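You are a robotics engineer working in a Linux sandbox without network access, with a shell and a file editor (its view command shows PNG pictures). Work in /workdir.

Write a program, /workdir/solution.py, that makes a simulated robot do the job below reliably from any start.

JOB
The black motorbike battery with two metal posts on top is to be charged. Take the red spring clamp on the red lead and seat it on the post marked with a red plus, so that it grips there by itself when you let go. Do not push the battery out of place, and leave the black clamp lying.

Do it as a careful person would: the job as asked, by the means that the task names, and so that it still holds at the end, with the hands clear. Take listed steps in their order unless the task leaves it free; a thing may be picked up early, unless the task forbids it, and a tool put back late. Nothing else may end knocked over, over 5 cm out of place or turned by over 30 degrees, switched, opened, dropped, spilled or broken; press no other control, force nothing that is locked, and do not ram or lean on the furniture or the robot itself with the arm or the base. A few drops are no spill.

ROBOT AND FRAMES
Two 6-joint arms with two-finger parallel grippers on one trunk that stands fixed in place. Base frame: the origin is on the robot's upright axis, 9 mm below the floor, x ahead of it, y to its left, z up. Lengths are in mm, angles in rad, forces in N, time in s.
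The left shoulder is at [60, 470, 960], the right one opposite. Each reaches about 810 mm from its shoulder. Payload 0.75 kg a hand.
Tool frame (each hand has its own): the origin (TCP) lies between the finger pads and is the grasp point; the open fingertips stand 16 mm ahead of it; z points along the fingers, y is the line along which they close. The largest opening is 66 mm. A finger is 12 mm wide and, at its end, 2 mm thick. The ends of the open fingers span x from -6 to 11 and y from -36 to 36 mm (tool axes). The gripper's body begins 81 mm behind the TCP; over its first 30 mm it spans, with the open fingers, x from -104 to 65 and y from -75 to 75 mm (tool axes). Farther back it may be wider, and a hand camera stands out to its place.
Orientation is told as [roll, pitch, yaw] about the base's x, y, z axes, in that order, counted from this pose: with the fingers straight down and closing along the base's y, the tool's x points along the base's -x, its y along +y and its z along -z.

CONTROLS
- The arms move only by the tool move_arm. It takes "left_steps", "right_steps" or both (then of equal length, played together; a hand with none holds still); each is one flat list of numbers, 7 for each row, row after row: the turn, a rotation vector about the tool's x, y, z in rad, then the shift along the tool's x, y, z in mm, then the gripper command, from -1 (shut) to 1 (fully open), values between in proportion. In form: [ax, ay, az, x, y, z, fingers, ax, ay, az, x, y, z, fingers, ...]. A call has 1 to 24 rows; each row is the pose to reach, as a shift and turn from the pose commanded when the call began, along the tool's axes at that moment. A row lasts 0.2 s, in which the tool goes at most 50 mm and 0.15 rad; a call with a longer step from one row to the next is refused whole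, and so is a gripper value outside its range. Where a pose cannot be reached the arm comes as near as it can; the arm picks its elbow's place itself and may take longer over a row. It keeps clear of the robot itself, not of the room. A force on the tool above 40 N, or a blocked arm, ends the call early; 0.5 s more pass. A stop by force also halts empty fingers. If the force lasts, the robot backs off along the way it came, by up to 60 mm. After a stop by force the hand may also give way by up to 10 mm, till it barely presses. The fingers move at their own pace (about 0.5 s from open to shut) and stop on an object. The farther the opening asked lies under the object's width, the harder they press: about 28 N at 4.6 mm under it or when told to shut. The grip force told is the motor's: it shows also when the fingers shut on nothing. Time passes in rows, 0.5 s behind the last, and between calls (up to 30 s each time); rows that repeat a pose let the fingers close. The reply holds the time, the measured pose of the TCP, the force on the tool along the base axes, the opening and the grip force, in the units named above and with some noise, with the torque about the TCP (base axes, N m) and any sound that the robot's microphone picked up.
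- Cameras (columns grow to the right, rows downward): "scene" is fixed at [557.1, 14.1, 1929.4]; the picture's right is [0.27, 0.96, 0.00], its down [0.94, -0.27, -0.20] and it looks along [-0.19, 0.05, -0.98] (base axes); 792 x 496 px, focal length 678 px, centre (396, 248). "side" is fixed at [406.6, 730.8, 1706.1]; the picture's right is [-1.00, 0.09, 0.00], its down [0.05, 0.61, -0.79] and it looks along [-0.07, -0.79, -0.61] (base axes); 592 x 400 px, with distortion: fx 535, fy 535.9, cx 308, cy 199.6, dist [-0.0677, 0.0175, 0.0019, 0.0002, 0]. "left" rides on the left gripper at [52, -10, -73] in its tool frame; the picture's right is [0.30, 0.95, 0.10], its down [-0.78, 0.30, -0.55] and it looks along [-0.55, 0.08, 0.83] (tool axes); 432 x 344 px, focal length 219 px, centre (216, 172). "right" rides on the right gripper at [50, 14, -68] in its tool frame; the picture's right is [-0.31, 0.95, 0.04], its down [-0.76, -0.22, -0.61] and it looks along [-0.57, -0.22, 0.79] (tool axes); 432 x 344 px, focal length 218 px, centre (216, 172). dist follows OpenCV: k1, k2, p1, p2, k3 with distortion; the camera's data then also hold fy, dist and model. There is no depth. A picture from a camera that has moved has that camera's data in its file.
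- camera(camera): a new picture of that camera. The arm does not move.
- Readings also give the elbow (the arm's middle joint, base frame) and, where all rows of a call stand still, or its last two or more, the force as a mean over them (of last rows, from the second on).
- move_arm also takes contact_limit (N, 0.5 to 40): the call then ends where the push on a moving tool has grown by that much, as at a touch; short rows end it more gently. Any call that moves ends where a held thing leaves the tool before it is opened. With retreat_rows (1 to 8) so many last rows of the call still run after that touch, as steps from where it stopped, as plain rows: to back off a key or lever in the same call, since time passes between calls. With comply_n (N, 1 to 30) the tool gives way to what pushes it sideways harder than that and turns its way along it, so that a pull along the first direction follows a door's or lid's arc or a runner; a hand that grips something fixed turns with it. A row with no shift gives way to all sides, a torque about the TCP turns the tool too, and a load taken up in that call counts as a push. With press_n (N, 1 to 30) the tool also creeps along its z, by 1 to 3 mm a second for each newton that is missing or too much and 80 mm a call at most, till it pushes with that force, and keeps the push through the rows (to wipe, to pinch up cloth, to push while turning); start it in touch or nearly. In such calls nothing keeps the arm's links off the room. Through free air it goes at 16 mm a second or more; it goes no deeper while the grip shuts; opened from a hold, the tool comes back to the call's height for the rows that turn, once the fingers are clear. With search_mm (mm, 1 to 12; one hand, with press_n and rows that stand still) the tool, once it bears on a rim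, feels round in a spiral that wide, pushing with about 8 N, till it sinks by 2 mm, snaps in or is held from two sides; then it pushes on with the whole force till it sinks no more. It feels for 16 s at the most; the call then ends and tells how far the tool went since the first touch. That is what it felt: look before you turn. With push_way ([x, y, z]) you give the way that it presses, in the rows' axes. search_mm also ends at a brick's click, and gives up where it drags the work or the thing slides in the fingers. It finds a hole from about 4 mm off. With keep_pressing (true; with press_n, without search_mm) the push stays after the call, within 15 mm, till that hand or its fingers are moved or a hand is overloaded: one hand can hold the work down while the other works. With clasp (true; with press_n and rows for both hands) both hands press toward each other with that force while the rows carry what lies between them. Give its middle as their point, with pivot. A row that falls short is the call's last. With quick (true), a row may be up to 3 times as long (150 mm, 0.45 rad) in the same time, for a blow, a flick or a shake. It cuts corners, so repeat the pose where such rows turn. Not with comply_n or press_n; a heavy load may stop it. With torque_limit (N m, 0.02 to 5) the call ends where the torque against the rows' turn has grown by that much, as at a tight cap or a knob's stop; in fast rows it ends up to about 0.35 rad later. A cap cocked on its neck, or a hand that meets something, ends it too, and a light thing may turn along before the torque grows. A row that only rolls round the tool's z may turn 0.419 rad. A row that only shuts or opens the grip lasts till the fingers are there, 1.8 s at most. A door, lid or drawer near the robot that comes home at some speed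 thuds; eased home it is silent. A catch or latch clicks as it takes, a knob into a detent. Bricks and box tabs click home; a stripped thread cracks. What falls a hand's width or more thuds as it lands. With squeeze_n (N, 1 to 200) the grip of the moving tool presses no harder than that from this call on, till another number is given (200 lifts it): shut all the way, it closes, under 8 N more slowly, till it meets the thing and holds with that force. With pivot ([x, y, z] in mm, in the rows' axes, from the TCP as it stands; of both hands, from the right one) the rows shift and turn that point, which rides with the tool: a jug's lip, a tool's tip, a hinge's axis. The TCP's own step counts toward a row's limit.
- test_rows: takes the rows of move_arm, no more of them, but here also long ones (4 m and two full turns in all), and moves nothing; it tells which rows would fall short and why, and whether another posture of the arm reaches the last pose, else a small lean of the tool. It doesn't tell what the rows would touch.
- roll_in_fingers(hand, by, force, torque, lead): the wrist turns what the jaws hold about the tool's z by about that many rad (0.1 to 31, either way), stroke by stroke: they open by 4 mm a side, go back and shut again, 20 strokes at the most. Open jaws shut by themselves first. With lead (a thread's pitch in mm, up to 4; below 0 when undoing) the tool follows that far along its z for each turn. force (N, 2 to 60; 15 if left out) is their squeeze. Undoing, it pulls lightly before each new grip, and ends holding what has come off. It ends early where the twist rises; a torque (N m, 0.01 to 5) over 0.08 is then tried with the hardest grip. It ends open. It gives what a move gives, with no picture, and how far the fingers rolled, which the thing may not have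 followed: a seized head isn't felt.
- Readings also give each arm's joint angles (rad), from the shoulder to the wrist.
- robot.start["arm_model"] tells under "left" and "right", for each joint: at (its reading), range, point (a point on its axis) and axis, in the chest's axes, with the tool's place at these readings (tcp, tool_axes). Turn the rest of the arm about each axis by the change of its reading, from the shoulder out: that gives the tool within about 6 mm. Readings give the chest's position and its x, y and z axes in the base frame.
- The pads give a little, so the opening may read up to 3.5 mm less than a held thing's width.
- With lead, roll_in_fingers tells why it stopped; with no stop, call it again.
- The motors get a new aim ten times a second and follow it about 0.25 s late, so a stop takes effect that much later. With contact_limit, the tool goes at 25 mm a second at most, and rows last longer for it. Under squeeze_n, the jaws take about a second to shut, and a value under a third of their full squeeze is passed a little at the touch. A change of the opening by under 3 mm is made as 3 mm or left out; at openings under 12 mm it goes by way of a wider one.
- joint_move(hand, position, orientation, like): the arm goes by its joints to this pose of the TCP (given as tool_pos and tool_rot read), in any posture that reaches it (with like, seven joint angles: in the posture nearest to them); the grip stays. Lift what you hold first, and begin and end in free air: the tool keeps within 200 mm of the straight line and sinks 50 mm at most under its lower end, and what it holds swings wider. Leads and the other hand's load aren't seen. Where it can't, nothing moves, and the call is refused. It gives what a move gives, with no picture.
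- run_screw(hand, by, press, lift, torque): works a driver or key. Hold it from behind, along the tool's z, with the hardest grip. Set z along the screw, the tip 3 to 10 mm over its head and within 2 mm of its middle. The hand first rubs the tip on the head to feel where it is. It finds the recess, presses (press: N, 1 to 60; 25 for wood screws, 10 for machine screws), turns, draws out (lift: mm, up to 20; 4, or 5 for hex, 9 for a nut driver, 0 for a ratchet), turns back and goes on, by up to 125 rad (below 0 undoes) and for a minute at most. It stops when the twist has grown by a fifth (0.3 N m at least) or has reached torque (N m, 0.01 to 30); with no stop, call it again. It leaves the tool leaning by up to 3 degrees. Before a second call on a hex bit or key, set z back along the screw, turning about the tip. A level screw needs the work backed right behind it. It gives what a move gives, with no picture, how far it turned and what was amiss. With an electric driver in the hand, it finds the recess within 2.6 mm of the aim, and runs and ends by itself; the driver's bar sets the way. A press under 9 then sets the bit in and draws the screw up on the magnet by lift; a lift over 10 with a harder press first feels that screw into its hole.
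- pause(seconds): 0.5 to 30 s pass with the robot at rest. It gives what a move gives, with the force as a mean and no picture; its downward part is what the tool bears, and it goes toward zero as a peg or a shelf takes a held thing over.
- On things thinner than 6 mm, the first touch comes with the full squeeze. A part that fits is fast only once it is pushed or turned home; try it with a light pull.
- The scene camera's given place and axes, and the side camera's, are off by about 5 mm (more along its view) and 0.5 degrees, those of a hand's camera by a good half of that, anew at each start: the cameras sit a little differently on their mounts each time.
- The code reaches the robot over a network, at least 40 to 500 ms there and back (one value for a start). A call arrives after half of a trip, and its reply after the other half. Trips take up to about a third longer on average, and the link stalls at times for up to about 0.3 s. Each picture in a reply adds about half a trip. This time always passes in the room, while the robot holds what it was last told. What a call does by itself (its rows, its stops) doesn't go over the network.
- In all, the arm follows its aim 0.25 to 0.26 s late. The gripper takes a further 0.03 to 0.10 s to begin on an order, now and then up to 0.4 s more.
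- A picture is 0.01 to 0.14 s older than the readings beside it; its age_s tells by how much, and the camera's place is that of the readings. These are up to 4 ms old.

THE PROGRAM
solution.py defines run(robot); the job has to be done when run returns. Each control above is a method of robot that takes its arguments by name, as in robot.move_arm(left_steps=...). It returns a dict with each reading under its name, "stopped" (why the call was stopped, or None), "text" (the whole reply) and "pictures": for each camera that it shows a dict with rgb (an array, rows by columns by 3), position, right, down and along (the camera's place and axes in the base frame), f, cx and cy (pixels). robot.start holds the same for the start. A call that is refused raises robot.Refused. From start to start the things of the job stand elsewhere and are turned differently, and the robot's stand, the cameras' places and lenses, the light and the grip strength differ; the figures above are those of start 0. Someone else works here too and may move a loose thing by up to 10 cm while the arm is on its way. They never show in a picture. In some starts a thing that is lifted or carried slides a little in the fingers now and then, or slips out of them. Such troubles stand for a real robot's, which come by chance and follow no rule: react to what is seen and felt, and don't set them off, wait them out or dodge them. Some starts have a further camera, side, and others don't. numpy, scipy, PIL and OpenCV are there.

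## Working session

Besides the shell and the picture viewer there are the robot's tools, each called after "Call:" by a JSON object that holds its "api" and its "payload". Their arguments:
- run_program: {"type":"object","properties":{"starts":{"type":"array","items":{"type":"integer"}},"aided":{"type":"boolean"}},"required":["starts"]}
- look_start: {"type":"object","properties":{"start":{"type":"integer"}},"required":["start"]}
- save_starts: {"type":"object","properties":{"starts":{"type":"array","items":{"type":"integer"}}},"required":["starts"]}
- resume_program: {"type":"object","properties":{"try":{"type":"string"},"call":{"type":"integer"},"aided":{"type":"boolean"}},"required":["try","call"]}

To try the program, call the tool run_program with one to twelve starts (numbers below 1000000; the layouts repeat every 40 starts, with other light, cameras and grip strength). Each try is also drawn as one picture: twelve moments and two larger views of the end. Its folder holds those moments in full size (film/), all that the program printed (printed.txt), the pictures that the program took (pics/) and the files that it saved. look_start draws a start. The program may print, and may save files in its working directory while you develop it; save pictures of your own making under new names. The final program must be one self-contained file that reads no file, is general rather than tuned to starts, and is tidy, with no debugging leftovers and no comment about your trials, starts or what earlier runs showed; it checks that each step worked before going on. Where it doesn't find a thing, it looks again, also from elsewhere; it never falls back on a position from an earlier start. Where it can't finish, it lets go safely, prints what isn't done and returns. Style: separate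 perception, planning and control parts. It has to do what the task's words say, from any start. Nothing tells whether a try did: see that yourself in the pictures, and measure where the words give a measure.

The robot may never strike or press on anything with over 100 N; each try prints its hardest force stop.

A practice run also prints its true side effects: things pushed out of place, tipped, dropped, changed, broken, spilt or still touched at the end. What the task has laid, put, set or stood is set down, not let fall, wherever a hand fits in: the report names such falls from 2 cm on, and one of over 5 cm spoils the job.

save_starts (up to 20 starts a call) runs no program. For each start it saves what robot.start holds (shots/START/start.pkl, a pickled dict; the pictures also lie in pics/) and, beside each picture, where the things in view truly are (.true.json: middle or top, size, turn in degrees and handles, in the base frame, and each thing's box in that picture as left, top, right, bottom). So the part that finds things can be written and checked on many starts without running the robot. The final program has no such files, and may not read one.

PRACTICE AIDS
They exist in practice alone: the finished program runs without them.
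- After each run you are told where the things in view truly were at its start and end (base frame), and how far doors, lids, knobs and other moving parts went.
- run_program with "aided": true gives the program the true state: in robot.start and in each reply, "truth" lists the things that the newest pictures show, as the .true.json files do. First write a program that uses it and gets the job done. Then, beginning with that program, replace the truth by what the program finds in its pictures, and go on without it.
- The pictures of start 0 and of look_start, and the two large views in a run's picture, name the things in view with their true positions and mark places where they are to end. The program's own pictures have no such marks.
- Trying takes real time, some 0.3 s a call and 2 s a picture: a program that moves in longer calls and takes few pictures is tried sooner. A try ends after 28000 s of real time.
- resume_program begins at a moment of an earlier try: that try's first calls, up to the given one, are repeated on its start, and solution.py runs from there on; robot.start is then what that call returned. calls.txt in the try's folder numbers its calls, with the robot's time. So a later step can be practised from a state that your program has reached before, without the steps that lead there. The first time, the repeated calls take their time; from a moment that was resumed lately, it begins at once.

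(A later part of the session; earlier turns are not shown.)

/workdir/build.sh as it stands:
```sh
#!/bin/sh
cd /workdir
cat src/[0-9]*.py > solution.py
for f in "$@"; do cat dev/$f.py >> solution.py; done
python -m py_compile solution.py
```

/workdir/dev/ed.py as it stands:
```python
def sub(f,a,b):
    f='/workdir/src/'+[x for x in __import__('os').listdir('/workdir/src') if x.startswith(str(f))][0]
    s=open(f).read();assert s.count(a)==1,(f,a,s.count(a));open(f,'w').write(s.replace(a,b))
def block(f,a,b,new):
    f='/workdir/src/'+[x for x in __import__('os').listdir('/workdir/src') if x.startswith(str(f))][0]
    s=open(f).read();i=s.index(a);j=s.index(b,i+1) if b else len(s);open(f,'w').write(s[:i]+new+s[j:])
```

View /workdir/runs/055_start191/film.png

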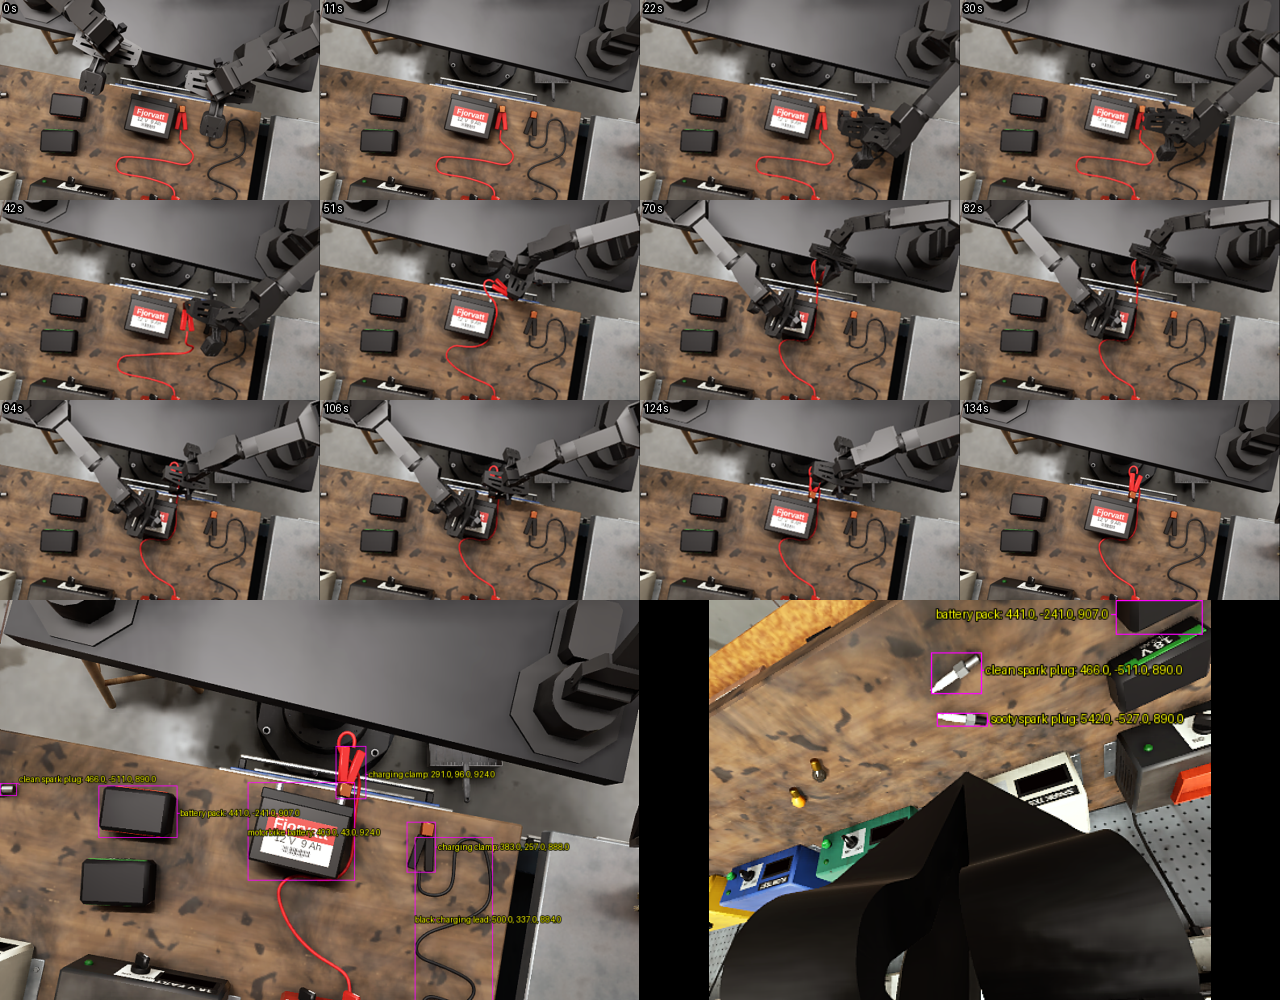

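```bash
cd /workdir && cat src/30_fit.py src/35_find.py
```

```text
# ==================================================================================================
# Perception
# ==================================================================================================

FAINT, FAIR, CONVINCING, CLEAR = 0.42, 0.5, 0.6, 0.78  # qualities of a fit


class View:
    """A picture with its camera's lens and pose, the angle by which that pose may be off, the
    parts known to stand in the way and, for a hand's camera, the tool's pose."""

    def __init__(self, picture):
        axes = np.array([picture['right'], picture['down'], picture['along']]).T
        self.pose = pose(turn(turn_vector(axes)), picture['position'])
        self.rgb = np.asarray(picture['rgb'], np.float32)
        self.size = np.array(self.rgb.shape[1::-1])
        self.focal = np.array([picture['f'], picture.get('fy', picture['f'])])
        self.centre = np.array([picture['cx'], picture['cy']]) - 0.5
        self.distortion = picture.get('dist', np.zeros(5))
        self.slant, self.blockers, self.tool = 0.02, [], None

    def distort(self, flat):
        k1, k2, p1, p2, k3 = self.distortion
        x, y = np.moveaxis(np.clip(flat, -1.5, 1.5), -1, 0)
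        r2 = x * x + y * y
        radial = r2 * (k1 + r2 * (k2 + r2 * k3))
        return flat + np.stack([x * radial + 2 * p1 * x * y + p2 * (r2 + 2 * x * x),
                                y * radial + 2 * p2 * x * y + p1 * (r2 + 2 * y * y)], axis=-1)

    def depth(self, points):
        return (points - self.pose[:3, 3]) @ self.pose[:3, 2]

    def project(self, points):
        local = moved(inverse(self.pose), points)
        flat = local[..., :2] / np.maximum(local[..., 2:], 1e-3)
        return self.distort(flat) * self.focal + self.centre

    def shows(self, points, margin=3):
        pixels = self.project(points)
        seen = np.all((pixels >= margin) & (pixels <= self.size - 1 - margin), axis=-1)
        seen &= self.depth(points) > 15
        for blocker in self.blockers:
            seen &= ~blocker.hides(self.pose[:3, 3], points)
        return seen

    def tint(self, colour):
        """How white, red or blue each pixel is, from about 0 to 1."""
        r, g, b = cv2.split(cv2.GaussianBlur(self.rgb, (0, 0), 0.7))
        if colour == 'white':
            return (np.minimum(g, b) / 330) ** 2
        if colour == 'red':
            return (r - np.maximum(g, b) - np.maximum(g - b, 0)) / (r + 25)
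        return (b - np.maximum(r, 0.8 * g)) / (b + 25)


def sample(image, pixels):
    return cv2.remap(image, pixels.astype(np.float32), None, cv2.INTER_LINEAR,
                     borderMode=cv2.BORDER_REPLICATE)


@dataclass
class Estimate:
    """A pose, its covariance (shift, then turn, in the thing's axes) and how well a picture
    bore it out, from 0 to 1."""
    pose: np.ndarray
    covariance: np.ndarray
    quality: float = 0.0

    def placed(self, where):
        return Estimate(where @ self.pose, self.covariance, self.quality)

    def loosened(self, shift, angle, frame):
        """The estimate after an unknown small shift and turn of a frame that carries it."""
        local = inverse(self.pose) @ frame
        axes, lever = local[:3, :3], np.cross(np.eye(3), local[:3, 3])
        carry = np.block([[axes, lever @ axes], [0 * axes, axes]])
        return Estimate(self.pose, self.covariance + carry @ spread(shift, angle) @ carry.T)

    def regions(self):
        """Narrower estimates that together cover the likely places."""
        steps = np.linalg.cholesky(self.covariance).T[:3]
        return [Estimate(nudged(self.pose, step), self.covariance / 5)
                for step in (np.zeros(6), *steps, *-steps)]


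def spread(shift, angle):
    return np.diag(np.concatenate([np.ones(3) * shift, np.ones(3) * angle]) ** 2)


def nudged(where, step):
    return where @ pose(turn(step[3:]), step[:3])


class Outline:
    """Points along the edges that a view should show of a shape at a given pose."""

    def __init__(self, view, shape, where):
        pieces = [self.trace(view, part, shape, where) for part in shape]
        points, normals = (np.concatenate(column) for column in zip(*pieces))
        parts = np.repeat(shape, [len(piece[0]) for piece in pieces])
        places = moved(where, points)
        keep = view.shows(places)
        points, self.normals, parts = points[keep], normals[keep], parts[keep]
        self.pixels, self.tangents = view.project(places[keep]), self.normals[:, ::-1] * [1, -1]
        self.pixels_per_mm = view.focal[0] / view.depth(places[keep])
        self.finishes = np.array([part.finish for part in parts])
        self.weights = np.array([finish.weight for finish in self.finishes])
        self.step_out = np.array([finish.step_out for finish in self.finishes], np.float32)
        self.any_change = np.array([finish.any_change for finish in self.finishes], np.float32)
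        self.motion = np.stack([view.project(moved(nudged(where, step), points)) - self.pixels
                                for step in np.eye(6) * 1e-4], axis=-1) / 1e-4

    @staticmethod
    def trace(view, part, shape, where, spacing=3.0):
        """A part's edge points that stand out from the other parts, and their normals in view."""
        eye = moved(inverse(where), view.pose[:3, 3])
        edges = part.visible_edges(eye)
        sights = unit(edges - eye)
        counts = (norm(sights[:, 1] - sights[:, 0]) * view.focal[0] / spacing + 0.3).astype(int)
        first, last = edges.repeat(counts, axis=0).swapaxes(0, 1)
        share = np.concatenate([np.zeros(0), *[(np.arange(n) + 0.8) / (n + 0.6) for n in counts]])
        share /= share + (1 - share) * norm(last - eye) / norm(first - eye)
        along = last - first
        points = first + along * share[:, None]
        inward = unit(part.corners.mean(axis=0) - points)
        here, ahead, inside = (view.project(moved(where, points + 0.01 * step))
                               for step in (0, unit(along), inward))
        normals = unit((ahead - here)[:, ::-1] * [1, -1])
        normals *= np.where(np.sum(normals * (inside - here), axis=1) > 0, -1, 1)[:, None]
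        lost = np.zeros(len(points), bool)
        for other in shape:
            if other is not part:
                beyond = 10 if other.finish is part.finish else 1
                lost |= other.hides(eye, eye + beyond * (points - eye))
        return points[~lost], normals[~lost]

    def contrast(self, change):
        """How strongly colour changes across the outline (..., point, rgb) look like its edge."""
        return np.maximum(np.einsum('...i,...i', change, self.step_out),
                          norm(change) * self.any_change)

    def measure(self, view, reach):
        """For each point, how far out the picture's edge lies (px), and whether there is one."""
        offsets = np.arange(-np.ceil(reach) - 1, np.ceil(reach) + 1.1, 0.5)
        across = self.pixels + offsets[:, None, None] * self.normals
        profile = sum(sample(view.rgb, across + k * self.tangents) for k in (-1, 0, 1)) / 3
        contrast, offsets = self.contrast(profile[2:] - profile[:-2]), offsets[2:-2]
        before, middle, after = contrast[:-2], contrast[1:-1], contrast[2:]
        merit = np.sqrt(middle) * np.exp(-0.7 * (offsets[:, None] / reach) ** 2)
        merit *= (middle >= before) & (middle > after) & (middle > 4)
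        best = merit.argmax(axis=0), np.arange(len(self.pixels))
        bend = np.maximum(2 * middle[best] - before[best] - after[best], 1e-6)
        fraction = np.clip((after[best] - before[best]) / (2 * bend), -0.5, 0.5)
        return offsets[best[0]] + 0.5 * fraction, merit[best] > 0

    def quality(self, view, agrees):
        """From 0 to 1: how far the finishes in view have their edges and their colours."""
        step = self.normals * np.clip(1.5 * self.pixels_per_mm, 1, 2)[:, None]
        edges, colours = [], []
        for finish in set(self.finishes):
            own = self.finishes == finish
            if own.sum() >= 6:
                edges.append(agrees[own].mean())
                if finish.colour:
                    tint = view.tint(finish.colour)
                    inside, outside = sample(tint, self.pixels + [-step, 2 * step])
                    colours.append(np.mean(((inside > 0.1) & (outside < 0.6 * inside))[own]))
        if not edges:
            return 0.0
        return (np.mean(edges) + min(colours or edges)) / 2


def search_pose(view, shape, guess, count=200):
    """The pose within a guess's spread whose outline lies best on the picture's edges, found by
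    differential evolution on an ever sharper picture. Change along an edge counts as clutter."""
    random = np.random.default_rng(0)
    root = np.linalg.cholesky(guess.covariance)
    steps, leader = 1.3 * random.standard_normal((10 * count, 6)), np.zeros(6)
    for blur in (3, 2.2, 1.6, 1.2, 0.9):
        outline = Outline(view, shape, nudged(guess.pose, root @ leader))
        if len(outline.pixels) < 10:
            break
        soft = cv2.GaussianBlur(view.rgb, (0, 0), blur)

        def score(steps):
            pixels = outline.pixels + np.tensordot(steps - leader, outline.motion @ root, (1, 2))
            across, along = (sample(soft, pixels + blur * way) - sample(soft, pixels - blur * way)
                             for way in (outline.normals, outline.tangents))
            contrast = outline.contrast(across)
            merit = contrast / (contrast + 15 + 4 * norm(along)) @ outline.weights
            return merit - (0.3 + 0.005 * outline.weights.sum()) * norm(steps) ** 2

        scores = score(steps)
        order = np.argsort(-scores)[:count]
        steps, scores = steps[order], scores[order]
        for _ in range(10):
            one, other = steps[random.integers(count, size=(2, count))]
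            good = steps[random.choice(np.argsort(-scores)[:count // 6], count)]
            young = steps + random.uniform(0.4, 0.9, (count, 1)) * (good - steps + one - other)
            young_scores = score(young)
            better = young_scores > scores
            steps[better], scores[better] = young[better], young_scores[better]
        leader = steps[scores.argmax()].copy()
    return nudged(guess.pose, root @ leader)


def fit_pose(view, shape, guess, region=None):
    """Refine a guess by laying the shape's outline on the picture's edges. The search covers the
    guess's whole spread, or else the given region of it."""
    where = search_pose(view, shape, region or guess)
    prior = np.linalg.inv(guess.covariance)
    for reach in (3, 3, 2.5, 2, 2, 1.5, 1.5):
        outline = Outline(view, shape, where)
        if len(outline.pixels) < 10:
            return Estimate(guess.pose, guess.covariance)
        offsets, found = outline.measure(view, reach)
        slopes = np.einsum('pi,pij->pj', outline.normals, outline.motion)
        change = inverse(guess.pose) @ where
        pull = prior @ np.concatenate([change[:3, 3], turn_vector(change)])
        step = np.zeros(6)
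        for _ in range(4):
            misfit = (offsets - slopes @ step) / (0.3 * reach)
            weights = found * outline.weights / (1 + misfit ** 2)
            information = prior + (slopes.T * weights) @ slopes
            step = np.linalg.solve(information, slopes.T @ (weights * offsets) - pull)
        where = nudged(where, step)
    agrees = found & (np.abs(offsets - slopes @ step) < 1.0)
    return Estimate(where, np.linalg.inv(information), outline.quality(view, agrees))


def colour_matches(view, shape, resting, plane, radius, count=3, cell=2.5):
    """Poses on a frame's xy plane at which the shape's coloured parts suit the view."""
    coloured = [part for part in shape if part.finish.colour]
    level = coloured[0].corners.mean(axis=0) @ resting[2]
    steps = np.arange(-radius, radius, cell)
    places = moved(plane, np.dstack(np.meshgrid(steps, steps, level)))
    pixels, seen = view.project(places), view.shows(places)
    tints = {colour: np.clip(sample(view.tint(colour), pixels), 0, 0.5) * seen
             for colour in {part.finish.colour for part in coloured}}
    steps = np.arange(-52, 53) * cell
    window = np.dstack(np.meshgrid(steps, steps, level))
    turns = [turn(Z * yaw) @ resting for yaw in np.arange(48) * np.pi / 24]
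    best, best_turn = np.zeros(seen.shape), np.zeros(seen.shape, int)
    for index, axes in enumerate(turns):
        scores = []
        for colour, tint in tints.items():
            away = np.min([part.distance(window @ axes) for part in coloured
                           if part.finish.colour == colour], axis=0)
            inside, around = away < 1.5, (away > 3) & (away < 12)
            scores.append(cv2.filter2D(tint, -1, inside / inside.sum() - around / around.sum(),
                                       borderType=cv2.BORDER_CONSTANT))
        score = np.min(scores, axis=0)
        best_turn[score > best] = index
        best = np.maximum(best, score)
    matches = []
    least = max(0.05, 0.6 * best.max())
    while len(matches) < count and best.max() > least:
        peak = np.unravel_index(best.argmax(), best.shape)
        matches.append(pose(plane[:3, :3] @ turns[best_turn[peak]],
                            places[peak] - level * plane[:3, 2]))
        best[norm(places - places[peak]) < 40] = 0
    return matches


def best_fit(view, shape, guesses, least=CONVINCING, regions=(None,)):
    """The best of the fits that begin at these guesses, or None where none is good enough."""
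    fits = [fit_pose(view, shape, guess, region) for guess in guesses for region in regions]
    best = max(fits, key=lambda fit: fit.quality)
    return best if best.quality > least else None


def find(view, shape, resting, expected, radius):
    """Look for a thing at its expected pose and, resting on the same plane, within a radius."""
    guesses = [Estimate(expected, spread(8, 0.04)).loosened(0, view.slant, view.pose)]
    for where in colour_matches(view, shape, resting, expected @ pose(resting.T), radius):
        eye = moved(inverse(where), view.pose[:3, 3])
        sight = np.append(eye, 0 * X) * (0.01 + 1.3 * view.slant)
        tilt = view.slant + (0.04 if shape is CLAMP else 0)
        guesses.append(Estimate(where, spread(2.5, (tilt, tilt, 0.06)) + np.outer(sight, sight)))
    return best_fit(view, shape, guesses)


def find_battery(view, expected, radius):
    """Look for the battery on the same face as expected. One that lies has to show clearly."""
    resting = expected[:3, :3]
    found = find(view, LABEL_SIDE if resting[2, 1] < -0.5 else BATTERY, resting, expected, radius)
    return found if found and (resting[2, 2] > 0.5 or found.quality > CLEAR) else None


def stands_on_lead(view, battery):
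    """Whether the red lead vanishes under the battery, short of its far corner."""
    bench = far_corner(battery) + grid(np.arange(-60, 10, 2), np.arange(-130, 131, 2), [2])
    near, hidden = (Solid(corners_of(BATTERY, battery), None, margin).hides(view.pose[:3, 3], bench)
                    for margin in (10.0, 2.0))
    red = sample(view.tint('red'), view.project(bench[None]))[0] > 0.25
    return np.sum(red & near & ~hidden & view.shows(bench)) > 5


class HandCamera:
    """A hand's camera. How it sits on its bracket is taken from the look of the open fingers."""

    def __init__(self, robot, arm):
        self.robot, self.arm = robot, arm
        view = View(robot.start['pictures'][arm.side])
        self.given_mount = self.mount = inverse(arm.tool) @ view.pose
        self.trust, self.half_height = 0.5, view.centre[1] / view.focal[1]
        self.calibrate(view, arm.tool)

    def calibrate(self, view, tool):
        fingers = fit_pose(view, finger_shape(self.arm.opening), Estimate(tool, spread(3, 0.005)))
        if fingers.quality > self.trust:
            self.trust, self.mount = fingers.quality, inverse(fingers.pose) @ view.pose

    @property
    def outermost_sight(self):
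        """In tool axes, the line of sight that passes the pads as widely as the picture reaches."""
        upper_border = self.mount[:3, :3] @ (Y + self.half_height * Z)
        return unit(np.cross(upper_border, np.cross(X, PAD - self.mount[:3, 3])))

    def look(self):
        view = take_view(self.robot, self.arm.side)
        view.tool = view.pose @ inverse(self.given_mount)
        if self.trust < 0.9 and self.arm.opening > FULL_OPENING - 3:
            self.calibrate(view, view.tool)
        view.pose, view.slant = view.tool @ self.mount, 0.06
        view.blockers = placed(finger_shape(self.arm.opening, 0.5), view.tool)
        return view


def take_view(robot, camera):
    return View(robot.camera(camera=camera)['pictures'][camera])


def pinched(tool, held, slide, play):
    """A guess at a held clamp's pose. The shut fingers centre it and square it up but for some
    play, while it may have pivoted between them and slid, most of all up or down."""
    along = unit(held[:3, 2] * (1, 0, 1))
    across = np.sign(held[1, 1]) * Y
    where = pose(np.array([np.cross(across, along), across, along]).T, held[:3, 3] * (1, 0, 1))
    upright = pose(turn(Y * np.arctan2(tool[2, 0], tool[2, 2])), PAD)
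    guess = Estimate(where, spread((0.01, 20 * play, 0.01), play))
    return guess.loosened((slide / 5, 0, slide), slide / 30 * Y, upright).placed(tool)


def find_held(view, held, slide, play):
    """Look for the clamp between the fingers: near its last pose, where it may show only faintly
    against the red charger, or else pivoted far away from it."""
    likely = pinched(view.tool, held, slide, play)
    slid = pinched(view.tool, held, 4 * slide, play)
    swung = [pinched(view.tool, pivoted(held, angle), 5, play) for angle in np.arange(-2, 1, 0.25)]
    return (best_fit(view, CLAMP, [likely]) or best_fit(view, CLAMP, [likely, slid], FAINT)
            or best_fit(view, CLAMP, swung, FAIR))


class Track:
    """A thing at rest, followed through a hand's views. The arm's readings drift against the
    room as it moves, so the thing's pose is kept as the latest readings would have it."""

    def __init__(self, shape, estimate, tool):
        self.shape, self.estimate, self.tool = shape, estimate, tool

    @property
    def pose(self):
        return self.estimate.pose

    def update(self, view):
        """Take in a new view; tells whether it showed the thing."""
        way, swing = apart(self.tool, view.tool)
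        guess = self.estimate.loosened(0.8 + 0.06 * way + 5 * swing,
                                       0.008 + 0.0001 * way + 0.05 * swing, view.tool)
        fit = (best_fit(view, self.shape, [guess])
               or best_fit(view, self.shape, [guess], regions=guess.regions()))
        self.estimate, self.tool = fit or guess, view.tool
        return fit is not None
```

```bash
cd /workdir && export OMP_NUM_THREADS=1 OPENBLAS_NUM_THREADS=1 && python - <<'E'
exec(open('dev/ed.py').read())
block(10,'The hand takes','Lengths are','''A hand takes the lying clamp by its copper jaw, from the other hand where it cannot reach it so,
stands it over the post, lines the two up in its own camera and pushes until the clamp snaps on.
If the battery lies on its side, the free hand holds it down meanwhile.
''')
E
./build.sh tail; ls runs | sed 's/.*start//' | sort -n | uniq | tr '\n' ' '
```

```text
0 1 2 3 4 5 6 7 8 9 10 11 12 13 14 15 16 17 18 19 20 21 22 23 24 25 26 27 28 29 30 31 32 33 34 35 36 37 38 39 40 41 42 43 44 45 46 47 48 49 50 51 53 54 55 57 58 62 69 70 71 82 83 84 93 94 102 110 111 130 133 138 151 191 209 210 218 219 222 223 224 225 226 227 228 229 231 271 
```

Call:
{"api": "run_program", "payload": {"starts": [410,418,435,437,430,400,405,409,413,415,419,422]}}

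```text
start 410: the program ran to its end; ended at 306 s after 131 calls; force stops 0; side effects: none; picture: runs/056_start410/film.png
truly, at the start (base frame, mm): charging clamp middle [509.0, 105.0, 896.0], turned -90.0 degrees; motorbike battery middle [498.0, -66.0, 956.0], turned -87.0 degrees; charging clamp middle [510.0, 225.0, 896.0], turned -90.0 degrees; battery pack middle [528.0, -288.0, 914.0], turned -72.0 degrees
truly, at the end (base frame, mm): charging clamp middle [501.0, -120.0, 1068.0], turned 104.0 degrees; motorbike battery middle [498.0, -66.0, 956.0], turned -87.0 degrees; clean spark plug middle [527.0, -533.0, 898.0], turned -17.0 degrees; battery pack middle [528.0, -288.0, 914.0], turned -72.0 degrees; hand brush middle [543.0, 745.0, 927.0], turned -95.0 degrees; charging clamp middle [510.0, 225.0, 896.0], turned -90.0 degrees
truly, parts that move: battery charger switch turns from 0 (shut) to 90 (open) degrees: 0 at the start, 0 to 0 on the way, 0 at the end; charger mode dial turns from 0 (shut) to 90 (open) degrees: 0 at the start, 0 to 0 on the way, 0 at the end; electrics bench first drawer slides from 0 (shut) to 440 (open) mm: 0 at the start, 0 to 0 on the way, 0 at the end; electrics bench second drawer slides from 0 (shut) to 440 (open) mm: 0 at the start, 0 to 0 on the way, 0 at the end; tool pack charger switch turns from 0 (shut) to 90 (open) degrees: 0 at the start, 0 to 0 on the way, 0 at the end; electrics bench third drawer slides from 0 (shut) to 440 (open) mm: 0 at the start, 0 to 0 on the way, 0 at the end

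start 418: the program ran to its end; ended at 410 s after 172 calls; force stops 0; side effects: none; picture: runs/056_start418/film.png
truly, at the start (base frame, mm): charging clamp middle [498.0, 112.0, 897.0], turned -90.0 degrees; motorbike battery middle [521.0, -50.0, 958.0], turned -66.0 degrees; charging clamp middle [499.0, 232.0, 897.0], turned -90.0 degrees; battery pack middle [535.0, -290.0, 916.0], turned -83.0 degrees
truly, at the end (base frame, mm): charging clamp middle [543.0, -100.0, 1069.0], turned 153.0 degrees; motorbike battery middle [521.0, -51.0, 958.0], turned -66.0 degrees; clean spark plug middle [522.0, -525.0, 899.0], turned -7.0 degrees; battery pack middle [535.0, -290.0, 916.0], turned -83.0 degrees; charging clamp middle [499.0, 232.0, 897.0], turned -90.0 degrees; sooty spark plug middle [626.0, -590.0, 899.0], turned 20.0 degrees
truly, parts that move: battery charger switch turns from 0 (shut) to 90 (open) degrees: 0 at the start, 0 to 0 on the way, 0 at the end; charger mode dial turns from 0 (shut) to 90 (open) degrees: 0 at the start, 0 to 0 on the way, 0 at the end; electrics bench first drawer slides from 0 (shut) to 440 (open) mm: 0 at the start, 0 to 0 on the way, 0 at the end; electrics bench second drawer slides from 0 (shut) to 440 (open) mm: 87.4 at the start, 87.4 to 87.4 on the way, 87.4 at the end; tool pack charger switch turns from 0 (shut) to 90 (open) degrees: 0 at the start, 0 to 0 on the way, 0 at the end

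start 435: the program ran to its end; ended at 131 s after 58 calls; force stops 0; side effects: none; picture: runs/056_start435/film.png
truly, at the start (base frame, mm): charging clamp middle [450.0, 100.0, 895.0], turned -86.0 degrees; motorbike battery middle [548.0, -81.0, 955.0], turned -79.0 degrees; charging clamp middle [442.0, 219.0, 895.0], turned -86.0 degrees; battery pack middle [496.0, -296.0, 913.0], turned -47.0 degrees; black charging lead middle [552.0, 297.0, 891.0]; red charging lead middle [632.0, 73.0, 891.0]
truly, at the end (base frame, mm): charging clamp middle [558.0, -134.0, 1067.0], turned 150.0 degrees; motorbike battery middle [548.0, -81.0, 955.0], turned -79.0 degrees; hand brush middle [438.0, 740.0, 926.0], turned -91.0 degrees; battery pack middle [496.0, -296.0, 913.0], turned -47.0 degrees; clean spark plug middle [600.0, -486.0, 896.0], turned 50.0 degrees; charging clamp middle [442.0, 219.0, 895.0], turned -86.0 degrees; black charging lead middle [552.0, 297.0, 891.0]; sooty spark plug middle [628.0, -591.0, 896.0], turned 24.0 degrees
truly, parts that move: charger mode dial turns from 0 (shut) to 90 (open) degrees: 0 at the start, 0 to 0 on the way, 0 at the end; battery charger switch turns from 0 (shut) to 90 (open) degrees: 0 at the start, 0 to 0 on the way, 0 at the end; electrics bench first drawer slides from 0 (shut) to 440 (open) mm: 0 at the start, 0 to 0 on the way, 0 at the end; electrics bench second drawer slides from 0 (shut) to 440 (open) mm: 0 at the start, 0 to 0 on the way, 0 at the end; tool pack charger switch turns from 0 (shut) to 90 (open) degrees: 0 at the start, 0 to 0 on the way, 0 at the end; electrics bench third drawer slides from 0 (shut) to 440 (open) mm: 0 at the start, 0 to 0 on the way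, 0 at the end

start 437: the program ran to its end; ended at 493 s after 189 calls; force stops 0; side effects: none; picture: runs/056_start437/film.png
truly, at the start (base frame, mm): charging clamp middle [346.0, 121.0, 889.0], turned -84.0 degrees; motorbike battery middle [496.0, -60.0, 949.0], turned -32.0 degrees; charging clamp middle [335.0, 241.0, 889.0], turned -84.0 degrees; battery pack middle [405.0, -267.0, 907.0], turned -90.0 degrees; black charging lead middle [451.0, 317.0, 885.0]; red charging lead middle [532.0, 97.0, 885.0]; battery pack middle [540.0, -254.0, 907.0], turned -61.0 degrees; charger mode dial middle [625.0, 110.0, 966.0], turned to 0.0 degrees (shut 0.0, open 90.0); battery charger switch middle [617.0, 183.0, 938.0], turned to 0.0 degrees (shut 0.0, open 90.0); tool pack charger switch middle [652.0, -165.0, 938.0], turned to 0.0 degrees (shut 0.0, open 90.0)
truly, at the end (base frame, mm): charging clamp middle [541.0, -89.0, 1061.0], turned 151.0 degrees; motorbike battery middle [496.0, -60.0, 949.0], turned -32.0 degrees; clean spark plug middle [428.0, -522.0, 890.0], turned -24.0 degrees; hand brush middle [314.0, 761.0, 920.0], turned -89.0 degrees; battery pack middle [405.0, -267.0, 907.0], turned -90.0 degrees; black charging lead middle [451.0, 317.0, 885.0]; sooty spark plug middle [546.0, -563.0, 890.0], turned 26.0 degrees; charging clamp middle [335.0, 241.0, 889.0], turned -84.0 degrees; battery pack middle [540.0, -254.0, 907.0], turned -61.0 degrees
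truly, parts that move: charger mode dial turns from 0 (shut) to 90 (open) degrees: 0 at the start, 0 to 0 on the way, 0 at the end; battery charger switch turns from 0 (shut) to 90 (open) degrees: 0 at the start, 0 to 0 on the way, 0 at the end; tool pack charger switch turns from 0 (shut) to 90 (open) degrees: 0 at the start, 0 to 0 on the way, 0 at the end; electrics bench first drawer slides from 0 (shut) to 440 (open) mm: 0 at the start, 0 to 0 on the way, 0 at the end; electrics bench second drawer slides from 0 (shut) to 440 (open) mm: 0 at the start, 0 to 0 on the way, 0 at the end; electrics bench third drawer slides from 0 (shut) to 440 (open) mm: 0 at the start, 0 to 0 on the way, 0 at the end; spark plug tester switch turns from 0 (shut) to 90 (open) degrees: 0 at the start, 0 to 0 on the way, 0 at the end; injectors drawer slides from 0 (shut) to 133 (open) mm: 0 at the start, 0 to 0 on the way, 0 at the end

start 430: the program ran to its end; ended at 179 s after 84 calls; force stops 0; side effects: none; picture: runs/056_start430/film.png
truly, at the start (base frame, mm): charging clamp middle [562.0, 4.0, 885.0], turned -95.0 degrees; motorbike battery middle [626.0, -196.0, 946.0], turned 162.0 degrees; battery pack middle [551.0, -380.0, 904.0], turned -136.0 degrees; hand brush middle [647.0, 638.0, 916.0], turned -100.0 degrees
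truly, at the end (base frame, mm): charging clamp middle [575.0, -179.0, 1057.0], turned -34.0 degrees; motorbike battery middle [626.0, -196.0, 946.0], turned 162.0 degrees; battery pack middle [551.0, -380.0, 904.0], turned -136.0 degrees; clean spark plug middle [568.0, -628.0, 887.0], turned -33.0 degrees; hand brush middle [647.0, 638.0, 916.0], turned -100.0 degrees
truly, parts that move: charger mode dial turns from 0 (shut) to 90 (open) degrees: 0 at the start, 0 to 0 on the way, 0 at the end; battery charger switch turns from 0 (shut) to 90 (open) degrees: 0 at the start, 0 to 0 on the way, 0 at the end; tool pack charger switch turns from 0 (shut) to 90 (open) degrees: 0 at the start, 0 to 0 on the way, 0 at the end; electrics bench first drawer slides from 0 (shut) to 440 (open) mm: 0 at the start, 0 to 0 on the way, 0 at the end; electrics bench second drawer slides from 0 (shut) to 440 (open) mm: 61.1 at the start, 61.1 to 61.1 on the way, 61.1 at the end; electrics bench third drawer slides from 0 (shut) to 440 (open) mm: 84.4 at the start, 84.4 to 84.4 on the way, 84.4 at the end

start 400: the program ran to its end; ended at 83 s after 39 calls; force stops 0; side effects: none; picture: runs/056_start400/film.png
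truly, at the start (base frame, mm): charging clamp middle [410.0, 46.0, 896.0], turned -93.0 degrees; motorbike battery middle [497.0, -129.0, 959.0], turned 55.0 degrees; battery pack middle [418.0, -341.0, 915.0], turned -100.0 degrees; hand brush middle [469.0, 684.0, 928.0], turned -98.0 degrees; battery pack middle [537.0, -365.0, 915.0], turned -87.0 degrees; charging clamp middle [415.0, 166.0, 896.0], turned -93.0 degrees; red charging lead middle [589.0, -6.0, 893.0]; black charging lead middle [546.0, 231.0, 892.0]; tool pack charger switch middle [671.0, -281.0, 946.0], turned to 0.0 degrees (shut 0.0, open 90.0); clean spark plug middle [453.0, -502.0, 898.0], turned 48.0 degrees
truly, at the end (base frame, mm): charging clamp middle [523.0, -81.0, 1070.0], turned -163.0 degrees; motorbike battery middle [497.0, -129.0, 959.0], turned 55.0 degrees; clean spark plug middle [453.0, -502.0, 898.0], turned 48.0 degrees; battery pack middle [418.0, -341.0, 915.0], turned -100.0 degrees; hand brush middle [469.0, 684.0, 928.0], turned -98.0 degrees; battery pack middle [537.0, -365.0, 915.0], turned -87.0 degrees; sooty spark plug middle [510.0, -660.0, 898.0], turned 17.0 degrees; charging clamp middle [415.0, 166.0, 896.0], turned -93.0 degrees
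truly, parts that move: tool pack charger switch turns from 0 (shut) to 90 (open) degrees: 0 at the start, 0 to 0 on the way, 0 at the end; electrics bench first drawer slides from 0 (shut) to 440 (open) mm: 65 at the start, 65 to 65 on the way, 65 at the end; battery charger switch turns from 0 (shut) to 90 (open) degrees: 0 at the start, 0 to 0 on the way, 0 at the end; charger mode dial turns from 0 (shut) to 90 (open) degrees: 0 at the start, 0 to 0 on the way, 0 at the end

start 405: the program ran to its end; ended at 215 s after 88 calls; force stops 0; side effects: none; picture: runs/056_start405/film.png
truly, at the start (base frame, mm): charging clamp middle [377.0, 196.0, 884.0], turned -91.0 degrees; motorbike battery middle [480.0, 56.0, 948.0], turned -18.0 degrees; clean spark plug middle [435.0, -464.0, 886.0], turned -18.0 degrees; charging clamp middle [379.0, 316.0, 884.0], turned -91.0 degrees; sooty spark plug middle [496.0, -507.0, 886.0], turned 19.0 degrees; battery pack middle [393.0, -185.0, 903.0], turned -138.0 degrees; red charging lead middle [554.0, 147.0, 880.0]; spark plug tester switch middle [640.0, -494.0, 934.0], turned to 0.0 degrees (shut 0.0, open 90.0); black charging lead middle [502.0, 376.0, 880.0]; charger mode dial middle [652.0, 153.0, 962.0], turned to 0.0 degrees (shut 0.0, open 90.0); tail lamp bulb middle [450.0, -766.0, 888.0], turned -31.0 degrees; spark plug tester test button middle [642.0, -574.0, 917.0], slid to -0.0 (shut 0.0, open 5.0); battery pack middle [527.0, -196.0, 903.0], turned -83.0 degrees; battery charger switch middle [653.0, 226.0, 934.0], turned to 0.0 degrees (shut 0.0, open 90.0); spark plug tester hood middle [737.0, -471.0, 1053.0], turned to -0.0 degrees (shut 0.0, open 100.0)
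truly, at the end (base frame, mm): charging clamp middle [510.0, 57.0, 1061.0], turned -167.0 degrees; motorbike battery middle [461.0, 66.0, 947.0], turned -11.0 degrees; clean spark plug middle [435.0, -464.0, 886.0], turned -18.0 degrees; sooty spark plug middle [496.0, -507.0, 886.0], turned 19.0 degrees; charging clamp middle [379.0, 316.0, 884.0], turned -91.0 degrees; black charging lead middle [502.0, 376.0, 880.0]; battery pack middle [393.0, -185.0, 903.0], turned -138.0 degrees; spark plug tester switch middle [640.0, -494.0, 934.0], turned to 0.0 degrees (shut 0.0, open 90.0); tail lamp bulb middle [450.0, -766.0, 888.0], turned -31.0 degrees; spark plug tester test button middle [642.0, -574.0, 917.0], slid to -0.0 (shut 0.0, open 5.0); battery pack middle [527.0, -196.0, 903.0], turned -83.0 degrees; spark plug tester hood middle [737.0, -471.0, 1053.0], turned to -0.0 degrees (shut 0.0, open 100.0)
truly, parts that move: spark plug tester switch turns from 0 (shut) to 90 (open) degrees: 0 at the start, 0 to 0 on the way, 0 at the end; charger mode dial turns from 0 (shut) to 90 (open) degrees: 0 at the start, 0 to 0 on the way, 0 at the end; spark plug tester test button slides from 0 (shut) to 5 (open) mm: -0 at the start, -0 to -0 on the way, -0 at the end; battery charger switch turns from 0 (shut) to 90 (open) degrees: 0 at the start, 0 to 0 on the way, 0 at the end; spark plug tester hood turns from 0 (shut) to 100 (open) degrees: -0 at the start, -0 to -0 on the way, -0 at the end; electrics bench first drawer slides from 0 (shut) to 440 (open) mm: 0 at the start, 0 to 0 on the way, 0 at the end; electrics bench second drawer slides from 0 (shut) to 440 (open) mm: 0 at the start, 0 to 0 on the way, 0 at the end; electrics bench third drawer slides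 from 0 (shut) to 440 (open) mm: 0 at the start, 0 to 0 on the way, 0 at the end

start 409: the program ran to its end; ended at 102 s after 43 calls; force stops 0; side effects: none; picture: runs/056_start409/film.png
truly, at the start (base frame, mm): charging clamp middle [381.0, 222.0, 886.0], turned -90.0 degrees; motorbike battery middle [518.0, 60.0, 950.0], turned 34.0 degrees; charging clamp middle [380.0, 342.0, 886.0], turned -90.0 degrees; clean spark plug middle [445.0, -424.0, 887.0], turned 3.0 degrees; sooty spark plug middle [519.0, -502.0, 887.0], turned 26.0 degrees; red charging lead middle [560.0, 175.0, 882.0]; black charging lead middle [511.0, 404.0, 882.0]; battery pack middle [401.0, -162.0, 904.0], turned -114.0 degrees; tail lamp bulb middle [473.0, -738.0, 889.0], turned -30.0 degrees; spark plug tester switch middle [658.0, -463.0, 935.0], turned to 0.0 degrees (shut 0.0, open 90.0); charger mode dial middle [656.0, 184.0, 963.0], turned to 0.0 degrees (shut 0.0, open 90.0); spark plug tester test button middle [661.0, -543.0, 918.0], slid to -0.0 (shut 0.0, open 5.0); battery charger switch middle [656.0, 257.0, 935.0], turned to 0.0 degrees (shut 0.0, open 90.0)
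truly, at the end (base frame, mm): charging clamp middle [559.0, 82.0, 1063.0], turned -153.0 degrees; motorbike battery middle [518.0, 56.0, 950.0], turned 32.0 degrees; clean spark plug middle [445.0, -424.0, 887.0], turned 3.0 degrees; sooty spark plug middle [519.0, -502.0, 887.0], turned 26.0 degrees; charging clamp middle [380.0, 342.0, 886.0], turned -90.0 degrees; black charging lead middle [511.0, 404.0, 882.0]; battery pack middle [401.0, -162.0, 904.0], turned -114.0 degrees; tail lamp bulb middle [473.0, -738.0, 889.0], turned -30.0 degrees; spark plug tester switch middle [658.0, -463.0, 935.0], turned to 0.0 degrees (shut 0.0, open 90.0); spark plug tester test button middle [661.0, -543.0, 918.0], slid to -0.0 (shut 0.0, open 5.0)
truly, parts that move: spark plug tester switch turns from 0 (shut) to 90 (open) degrees: 0 at the start, 0 to 0 on the way, 0 at the end; charger mode dial turns from 0 (shut) to 90 (open) degrees: 0 at the start, 0 to 0 on the way, 0 at the end; spark plug tester test button slides from 0 (shut) to 5 (open) mm: -0 at the start, -0 to -0 on the way, -0 at the end; battery charger switch turns from 0 (shut) to 90 (open) degrees: 0 at the start, 0 to 0 on the way, 0 at the end; electrics bench first drawer slides from 0 (shut) to 440 (open) mm: 0 at the start, 0 to 0 on the way, 0 at the end; electrics bench second drawer slides from 0 (shut) to 440 (open) mm: 0 at the start, 0 to 0 on the way, 0 at the end; tool pack charger switch turns from 0 (shut) to 90 (open) degrees: 0 at the start, 0 to 0 on the way, 0 at the end; electrics bench third drawer slides from 0 (shut) to 440 (open) mm: 38.9 at the start, 38.9 to 38.9 on the way, 38.9 at the end

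start 413: the program ran to its end; ended at 345 s after 158 calls; force stops 0; side effects: none; picture: runs/056_start413/film.png
truly, at the start (base frame, mm): charging clamp middle [357.0, 34.0, 885.0], turned -91.0 degrees; motorbike battery middle [442.0, -81.0, 948.0], turned 158.0 degrees; charging clamp middle [358.0, 154.0, 885.0], turned -91.0 degrees; battery pack middle [375.0, -362.0, 903.0], turned -118.0 degrees; black charging lead middle [463.0, 217.0, 881.0]; battery pack middle [509.0, -362.0, 903.0], turned -98.0 degrees; red charging lead middle [540.0, -14.0, 881.0]; tool pack charger switch middle [629.0, -284.0, 935.0], turned to 0.0 degrees (shut 0.0, open 90.0); charger mode dial middle [632.0, -7.0, 962.0], turned to 0.0 degrees (shut 0.0, open 90.0); battery charger switch middle [633.0, 66.0, 935.0], turned to 0.0 degrees (shut 0.0, open 90.0); clean spark plug middle [405.0, -527.0, 887.0], turned -5.0 degrees
truly, at the end (base frame, mm): charging clamp middle [389.0, -60.0, 1057.0], turned -118.0 degrees; motorbike battery middle [441.0, -77.0, 945.0], turned 162.0 degrees; battery pack middle [375.0, -362.0, 903.0], turned -118.0 degrees; clean spark plug middle [405.0, -527.0, 887.0], turned -5.0 degrees; battery pack middle [509.0, -362.0, 903.0], turned -98.0 degrees; sooty spark plug middle [480.0, -668.0, 887.0], turned 19.0 degrees; black charging lead middle [463.0, 217.0, 881.0]; spark plug tester switch middle [625.0, -654.0, 935.0], turned to 0.0 degrees (shut 0.0, open 90.0)
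truly, parts that move: tool pack charger switch turns from 0 (shut) to 90 (open) degrees: 0 at the start, 0 to 0 on the way, 0 at the end; charger mode dial turns from 0 (shut) to 90 (open) degrees: 0 at the start, 0 to 0 on the way, 0 at the end; battery charger switch turns from 0 (shut) to 90 (open) degrees: 0 at the start, 0 to 0 on the way, 0 at the end; spark plug tester switch turns from 0 (shut) to 90 (open) degrees: 0 at the start, 0 to 0 on the way, 0 at the end; electrics bench first drawer slides from 0 (shut) to 440 (open) mm: 0 at the start, 0 to 0 on the way, 0 at the end; electrics bench second drawer slides from 0 (shut) to 440 (open) mm: 0 at the start, 0 to 0 on the way, 0 at the end; electrics bench third drawer slides from 0 (shut) to 440 (open) mm: 0 at the start, 0 to 0 on the way, 0 at the end

start 415: the program ran to its end; ended at 125 s after 55 calls; force stops 0; side effects: none; picture: runs/056_start415/film.png
truly, at the start (base frame, mm): charging clamp middle [406.0, 188.0, 879.0], turned -94.0 degrees; motorbike battery middle [483.0, 25.0, 941.0], turned -17.0 degrees; battery pack middle [400.0, -203.0, 897.0], turned -131.0 degrees; charging clamp middle [414.0, 308.0, 879.0], turned -94.0 degrees; battery pack middle [541.0, -230.0, 897.0], turned -91.0 degrees; red charging lead middle [582.0, 133.0, 875.0]; black charging lead middle [538.0, 388.0, 875.0]; charger mode dial middle [679.0, 133.0, 956.0], turned to 0.0 degrees (shut 0.0, open 90.0); tool pack charger switch middle [661.0, -143.0, 928.0], turned to 0.0 degrees (shut 0.0, open 90.0); battery charger switch middle [684.0, 206.0, 928.0], turned to 0.0 degrees (shut 0.0, open 90.0)
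truly, at the end (base frame, mm): charging clamp middle [530.0, 12.0, 1054.0], turned -166.0 degrees; motorbike battery middle [482.0, 27.0, 941.0], turned -16.0 degrees; clean spark plug middle [384.0, -440.0, 880.0], turned 13.0 degrees; sooty spark plug middle [493.0, -519.0, 880.0], turned 16.0 degrees; charging clamp middle [414.0, 308.0, 879.0], turned -94.0 degrees; black charging lead middle [538.0, 388.0, 875.0]; battery pack middle [400.0, -203.0, 897.0], turned -131.0 degrees; spark plug tester switch middle [638.0, -513.0, 928.0], turned to 0.0 degrees (shut 0.0, open 90.0); spark plug tester hood middle [736.0, -494.0, 1048.0], turned to -0.0 degrees (shut 0.0, open 100.0); spark plug tester test button middle [636.0, -593.0, 911.0], slid to -0.0 (shut 0.0, open 5.0)
truly, parts that move: charger mode dial turns from 0 (shut) to 90 (open) degrees: 0 at the start, 0 to 0 on the way, 0 at the end; tool pack charger switch turns from 0 (shut) to 90 (open) degrees: 0 at the start, 0 to 0 on the way, 0 at the end; battery charger switch turns from 0 (shut) to 90 (open) degrees: 0 at the start, 0 to 0 on the way, 0 at the end; spark plug tester switch turns from 0 (shut) to 90 (open) degrees: 0 at the start, 0 to 0 on the way, 0 at the end; spark plug tester hood turns from 0 (shut) to 100 (open) degrees: -0 at the start, -0 to -0 on the way, -0 at the end; spark plug tester test button slides from 0 (shut) to 5 (open) mm: -0 at the start, -0 to -0 on the way, -0 at the end; electrics bench first drawer slides from 0 (shut) to 440 (open) mm: 0 at the start, 0 to 0 on the way, 0 at the end; electrics bench second drawer slides from 0 (shut) to 440 (open) mm: 0 at the start, 0 to 0 on the way, 0 at the end

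start 419: the program ran to its end; ended at 115 s after 55 calls; force stops 0; side effects: none; picture: runs/056_start419/film.png
truly, at the start (base frame, mm): charging clamp middle [630.0, -325.0, 890.0], turned -134.0 degrees; motorbike battery middle [592.0, -558.0, 953.0], turned -68.0 degrees; battery pack middle [374.0, -628.0, 908.0], turned -135.0 degrees
truly, at the end (base frame, mm): charging clamp middle [606.0, -611.0, 1064.0], turned -78.0 degrees; motorbike battery middle [592.0, -559.0, 953.0], turned -67.0 degrees; battery pack middle [374.0, -628.0, 908.0], turned -135.0 degrees; battery pack middle [469.0, -725.0, 908.0], turned -87.0 degrees; red charging lead middle [686.0, -540.0, 963.0]
truly, parts that move: charger mode dial turns from 0 (shut) to 90 (open) degrees: 0 at the start, 0 to 0 on the way, 0 at the end; battery charger switch turns from 0 (shut) to 90 (open) degrees: 0 at the start, 0 to 0 on the way, 0 at the end; electrics bench first drawer slides from 0 (shut) to 440 (open) mm: 0 at the start, 0 to 0 on the way, 0 at the end; tool pack charger switch turns from 0 (shut) to 90 (open) degrees: 0 at the start, 0 to 0 on the way, 0 at the end; electrics bench second drawer slides from 0 (shut) to 440 (open) mm: 0 at the start, 0 to 0 on the way, 0 at the end; electrics bench third drawer slides from 0 (shut) to 440 (open) mm: 0 at the start, 0 to 0 on the way, 0 at the end; injectors drawer slides from 0 (shut) to 133 (open) mm: 0 at the start, 0 to 0 on the way, 0 at the end; clips drawer slides from 0 (shut) to 133 (open) mm: 0 at the start, 0 to 0 on the way, 0 at the end

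start 422: the program ran to its end; ended at 142 s after 55 calls; force stops 0; side effects: none; picture: runs/056_start422/film.png
truly, at the start (base frame, mm): charging clamp middle [404.0, 63.0, 891.0], turned -90.0 degrees; motorbike battery middle [499.0, -80.0, 954.0], turned -138.0 degrees; battery pack middle [424.0, -327.0, 909.0], turned -71.0 degrees; charging clamp middle [404.0, 183.0, 891.0], turned -90.0 degrees; black charging lead middle [496.0, 234.0, 887.0]; battery pack middle [565.0, -332.0, 909.0], turned -126.0 degrees; red charging lead middle [586.0, 15.0, 887.0]; tool pack charger switch middle [678.0, -253.0, 940.0], turned to 0.0 degrees (shut 0.0, open 90.0)
truly, at the end (base frame, mm): charging clamp middle [452.0, -108.0, 1065.0], turned -123.0 degrees; motorbike battery middle [496.0, -76.0, 954.0], turned -138.0 degrees; battery pack middle [424.0, -327.0, 909.0], turned -71.0 degrees; clean spark plug middle [510.0, -530.0, 892.0], turned 0.0 degrees; sooty spark plug middle [533.0, -638.0, 892.0], turned 20.0 degrees; battery pack middle [565.0, -332.0, 909.0], turned -126.0 degrees; black charging lead middle [496.0, 234.0, 887.0]; charging clamp middle [404.0, 183.0, 891.0], turned -90.0 degrees
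truly, parts that move: tool pack charger switch turns from 0 (shut) to 90 (open) degrees: 0 at the start, 0 to 0 on the way, 0 at the end; charger mode dial turns from 0 (shut) to 90 (open) degrees: 0 at the start, 0 to 0 on the way, 0 at the end; battery charger switch turns from 0 (shut) to 90 (open) degrees: 0 at the start, 0 to 0 on the way, 0 at the end; electrics bench first drawer slides from 0 (shut) to 440 (open) mm: 0 at the start, 0 to 0 on the way, 0 at the end; electrics bench second drawer slides from 0 (shut) to 440 (open) mm: 0 at the start, 0 to 0 on the way, 0 at the end; electrics bench third drawer slides from 0 (shut) to 440 (open) mm: 0 at the start, 0 to 0 on the way, 0 at the end
```

```bash
cd /workdir && for d in runs/056_*; do echo == $d; grep -B1 "Setback" $d/printed.txt | grep -v "^--" | cut -c1-130; grep -c "land>press" $d/printed.txt;  grep "grips\|Not done" $d/printed.txt; done
```

```text
== runs/056_start400
1
The red clamp grips the plus post.
== runs/056_start405
10
The red clamp grips the plus post.
== runs/056_start409
1
The red clamp grips the plus post.
== runs/056_start410
      fit40 clamp [ 483.3  -49.6 1104.2] d [ 2.7  1.  -1.3] [-0.4  0.5 -0.2] Q 0.35
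Setback: lost sight of the clamp.
      fit64 clamp [ 485.9  -45.7 1088.4] d [-3.2  1.9  0.6] [-0.3 -0.5  0.6] Q 0.57
Setback: lost sight of the clamp.
1
The red clamp grips the plus post.
== runs/056_start413
19 l pick_up>lift 39.2 [323.6, 46.6, 1049.3] e,w 0.98 1.412 F [0.8, 0.3, -1.3] gap 0.0 stopped in row 7 (left hand): the held thin
Setback: the left arm: stopped in row 7 (left hand): the held thing left the tool; the commanded pose is now the measured one.
      fit40 clamp [ 335.4  -39.7 1084.4] d [1.8 0.5 4.5] [-0.9 -3.9 -0.1] Q 0.77
Setback: the clamp has shifted too far between the fingers.
      fit65 clamp [ 388.    83.7 1033.9] d [ 1.1 -0.2  8.3] [-1.3 -6.5 -0.3] Q 0.58
Setback: the clamp has shifted too far between the fingers.
2
The red clamp grips the plus post.
== runs/056_start415
4
The red clamp grips the plus post.
== runs/056_start418
      fit45 clamp [ 456.2    7.5 1113.4] d [ 0.4 -1.   0.3] [-0.5  0.6 -0.5] Q 0.57
Setback: lost sight of the clamp.
      fit52 clamp [ 461.7   36.8 1135.2] d [35.6 -0.9 15.2] [ -1.2 -38.3   2.5] Q 0.45
Setback: the clamp has shifted too far between the fingers.
      fit86 clamp [ 457.5  -56.5 1106. ] d [ 1.1  0.2 -2.6] [ 0.1  0.1 -0. ] Q 0.34
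Setback: lost sight of the clamp.
      fit103 clamp [ 460.4 -101.2 1157.1] d [-20.7  -2.5   7.8] [-0.7 14.6  3.2] Q 0.22
Setback: the clamp has shifted too far between the fingers.
1
The red clamp grips the plus post.
== runs/056_start419
4
The red clamp grips the plus post.
== runs/056_start422
2
The red clamp grips the plus post.
== runs/056_start430
1
The red clamp grips the plus post.
== runs/056_start435
1
The red clamp grips the plus post.
== runs/056_start437
43 r hand_over>take_hold>set_opening 110.9 [381.8, -59.5, 1129.0] e,w 1.47 0.946 F [-0.4, -0.91, 5.07] gap 23.9  
Setback: the other hand did not get hold of the clamp.
72 r hand_over>take_hold>set_opening 187.3 [382.4, -58.6, 1122.5] e,w 1.48 0.963 F [0.3, 0.48, 5.26] gap 24.4  
Setback: the other hand did not get hold of the clamp.
101 r hand_over>take_hold>set_opening 264.4 [385.4, -63.5, 1105.4] e,w 1.52 0.981 F [1.2, 1.36, 5.2] gap 23.2  
Setback: the other hand did not get hold of the clamp.
132 r hand_over>take_hold>set_opening 345.1 [385.7, -63.5, 1106.9] e,w 1.51 0.965 F [1.51, 1.69, 5.66] gap 24.0  
Setback: the other hand did not get hold of the clamp.
2
The red clamp grips the plus post.
```

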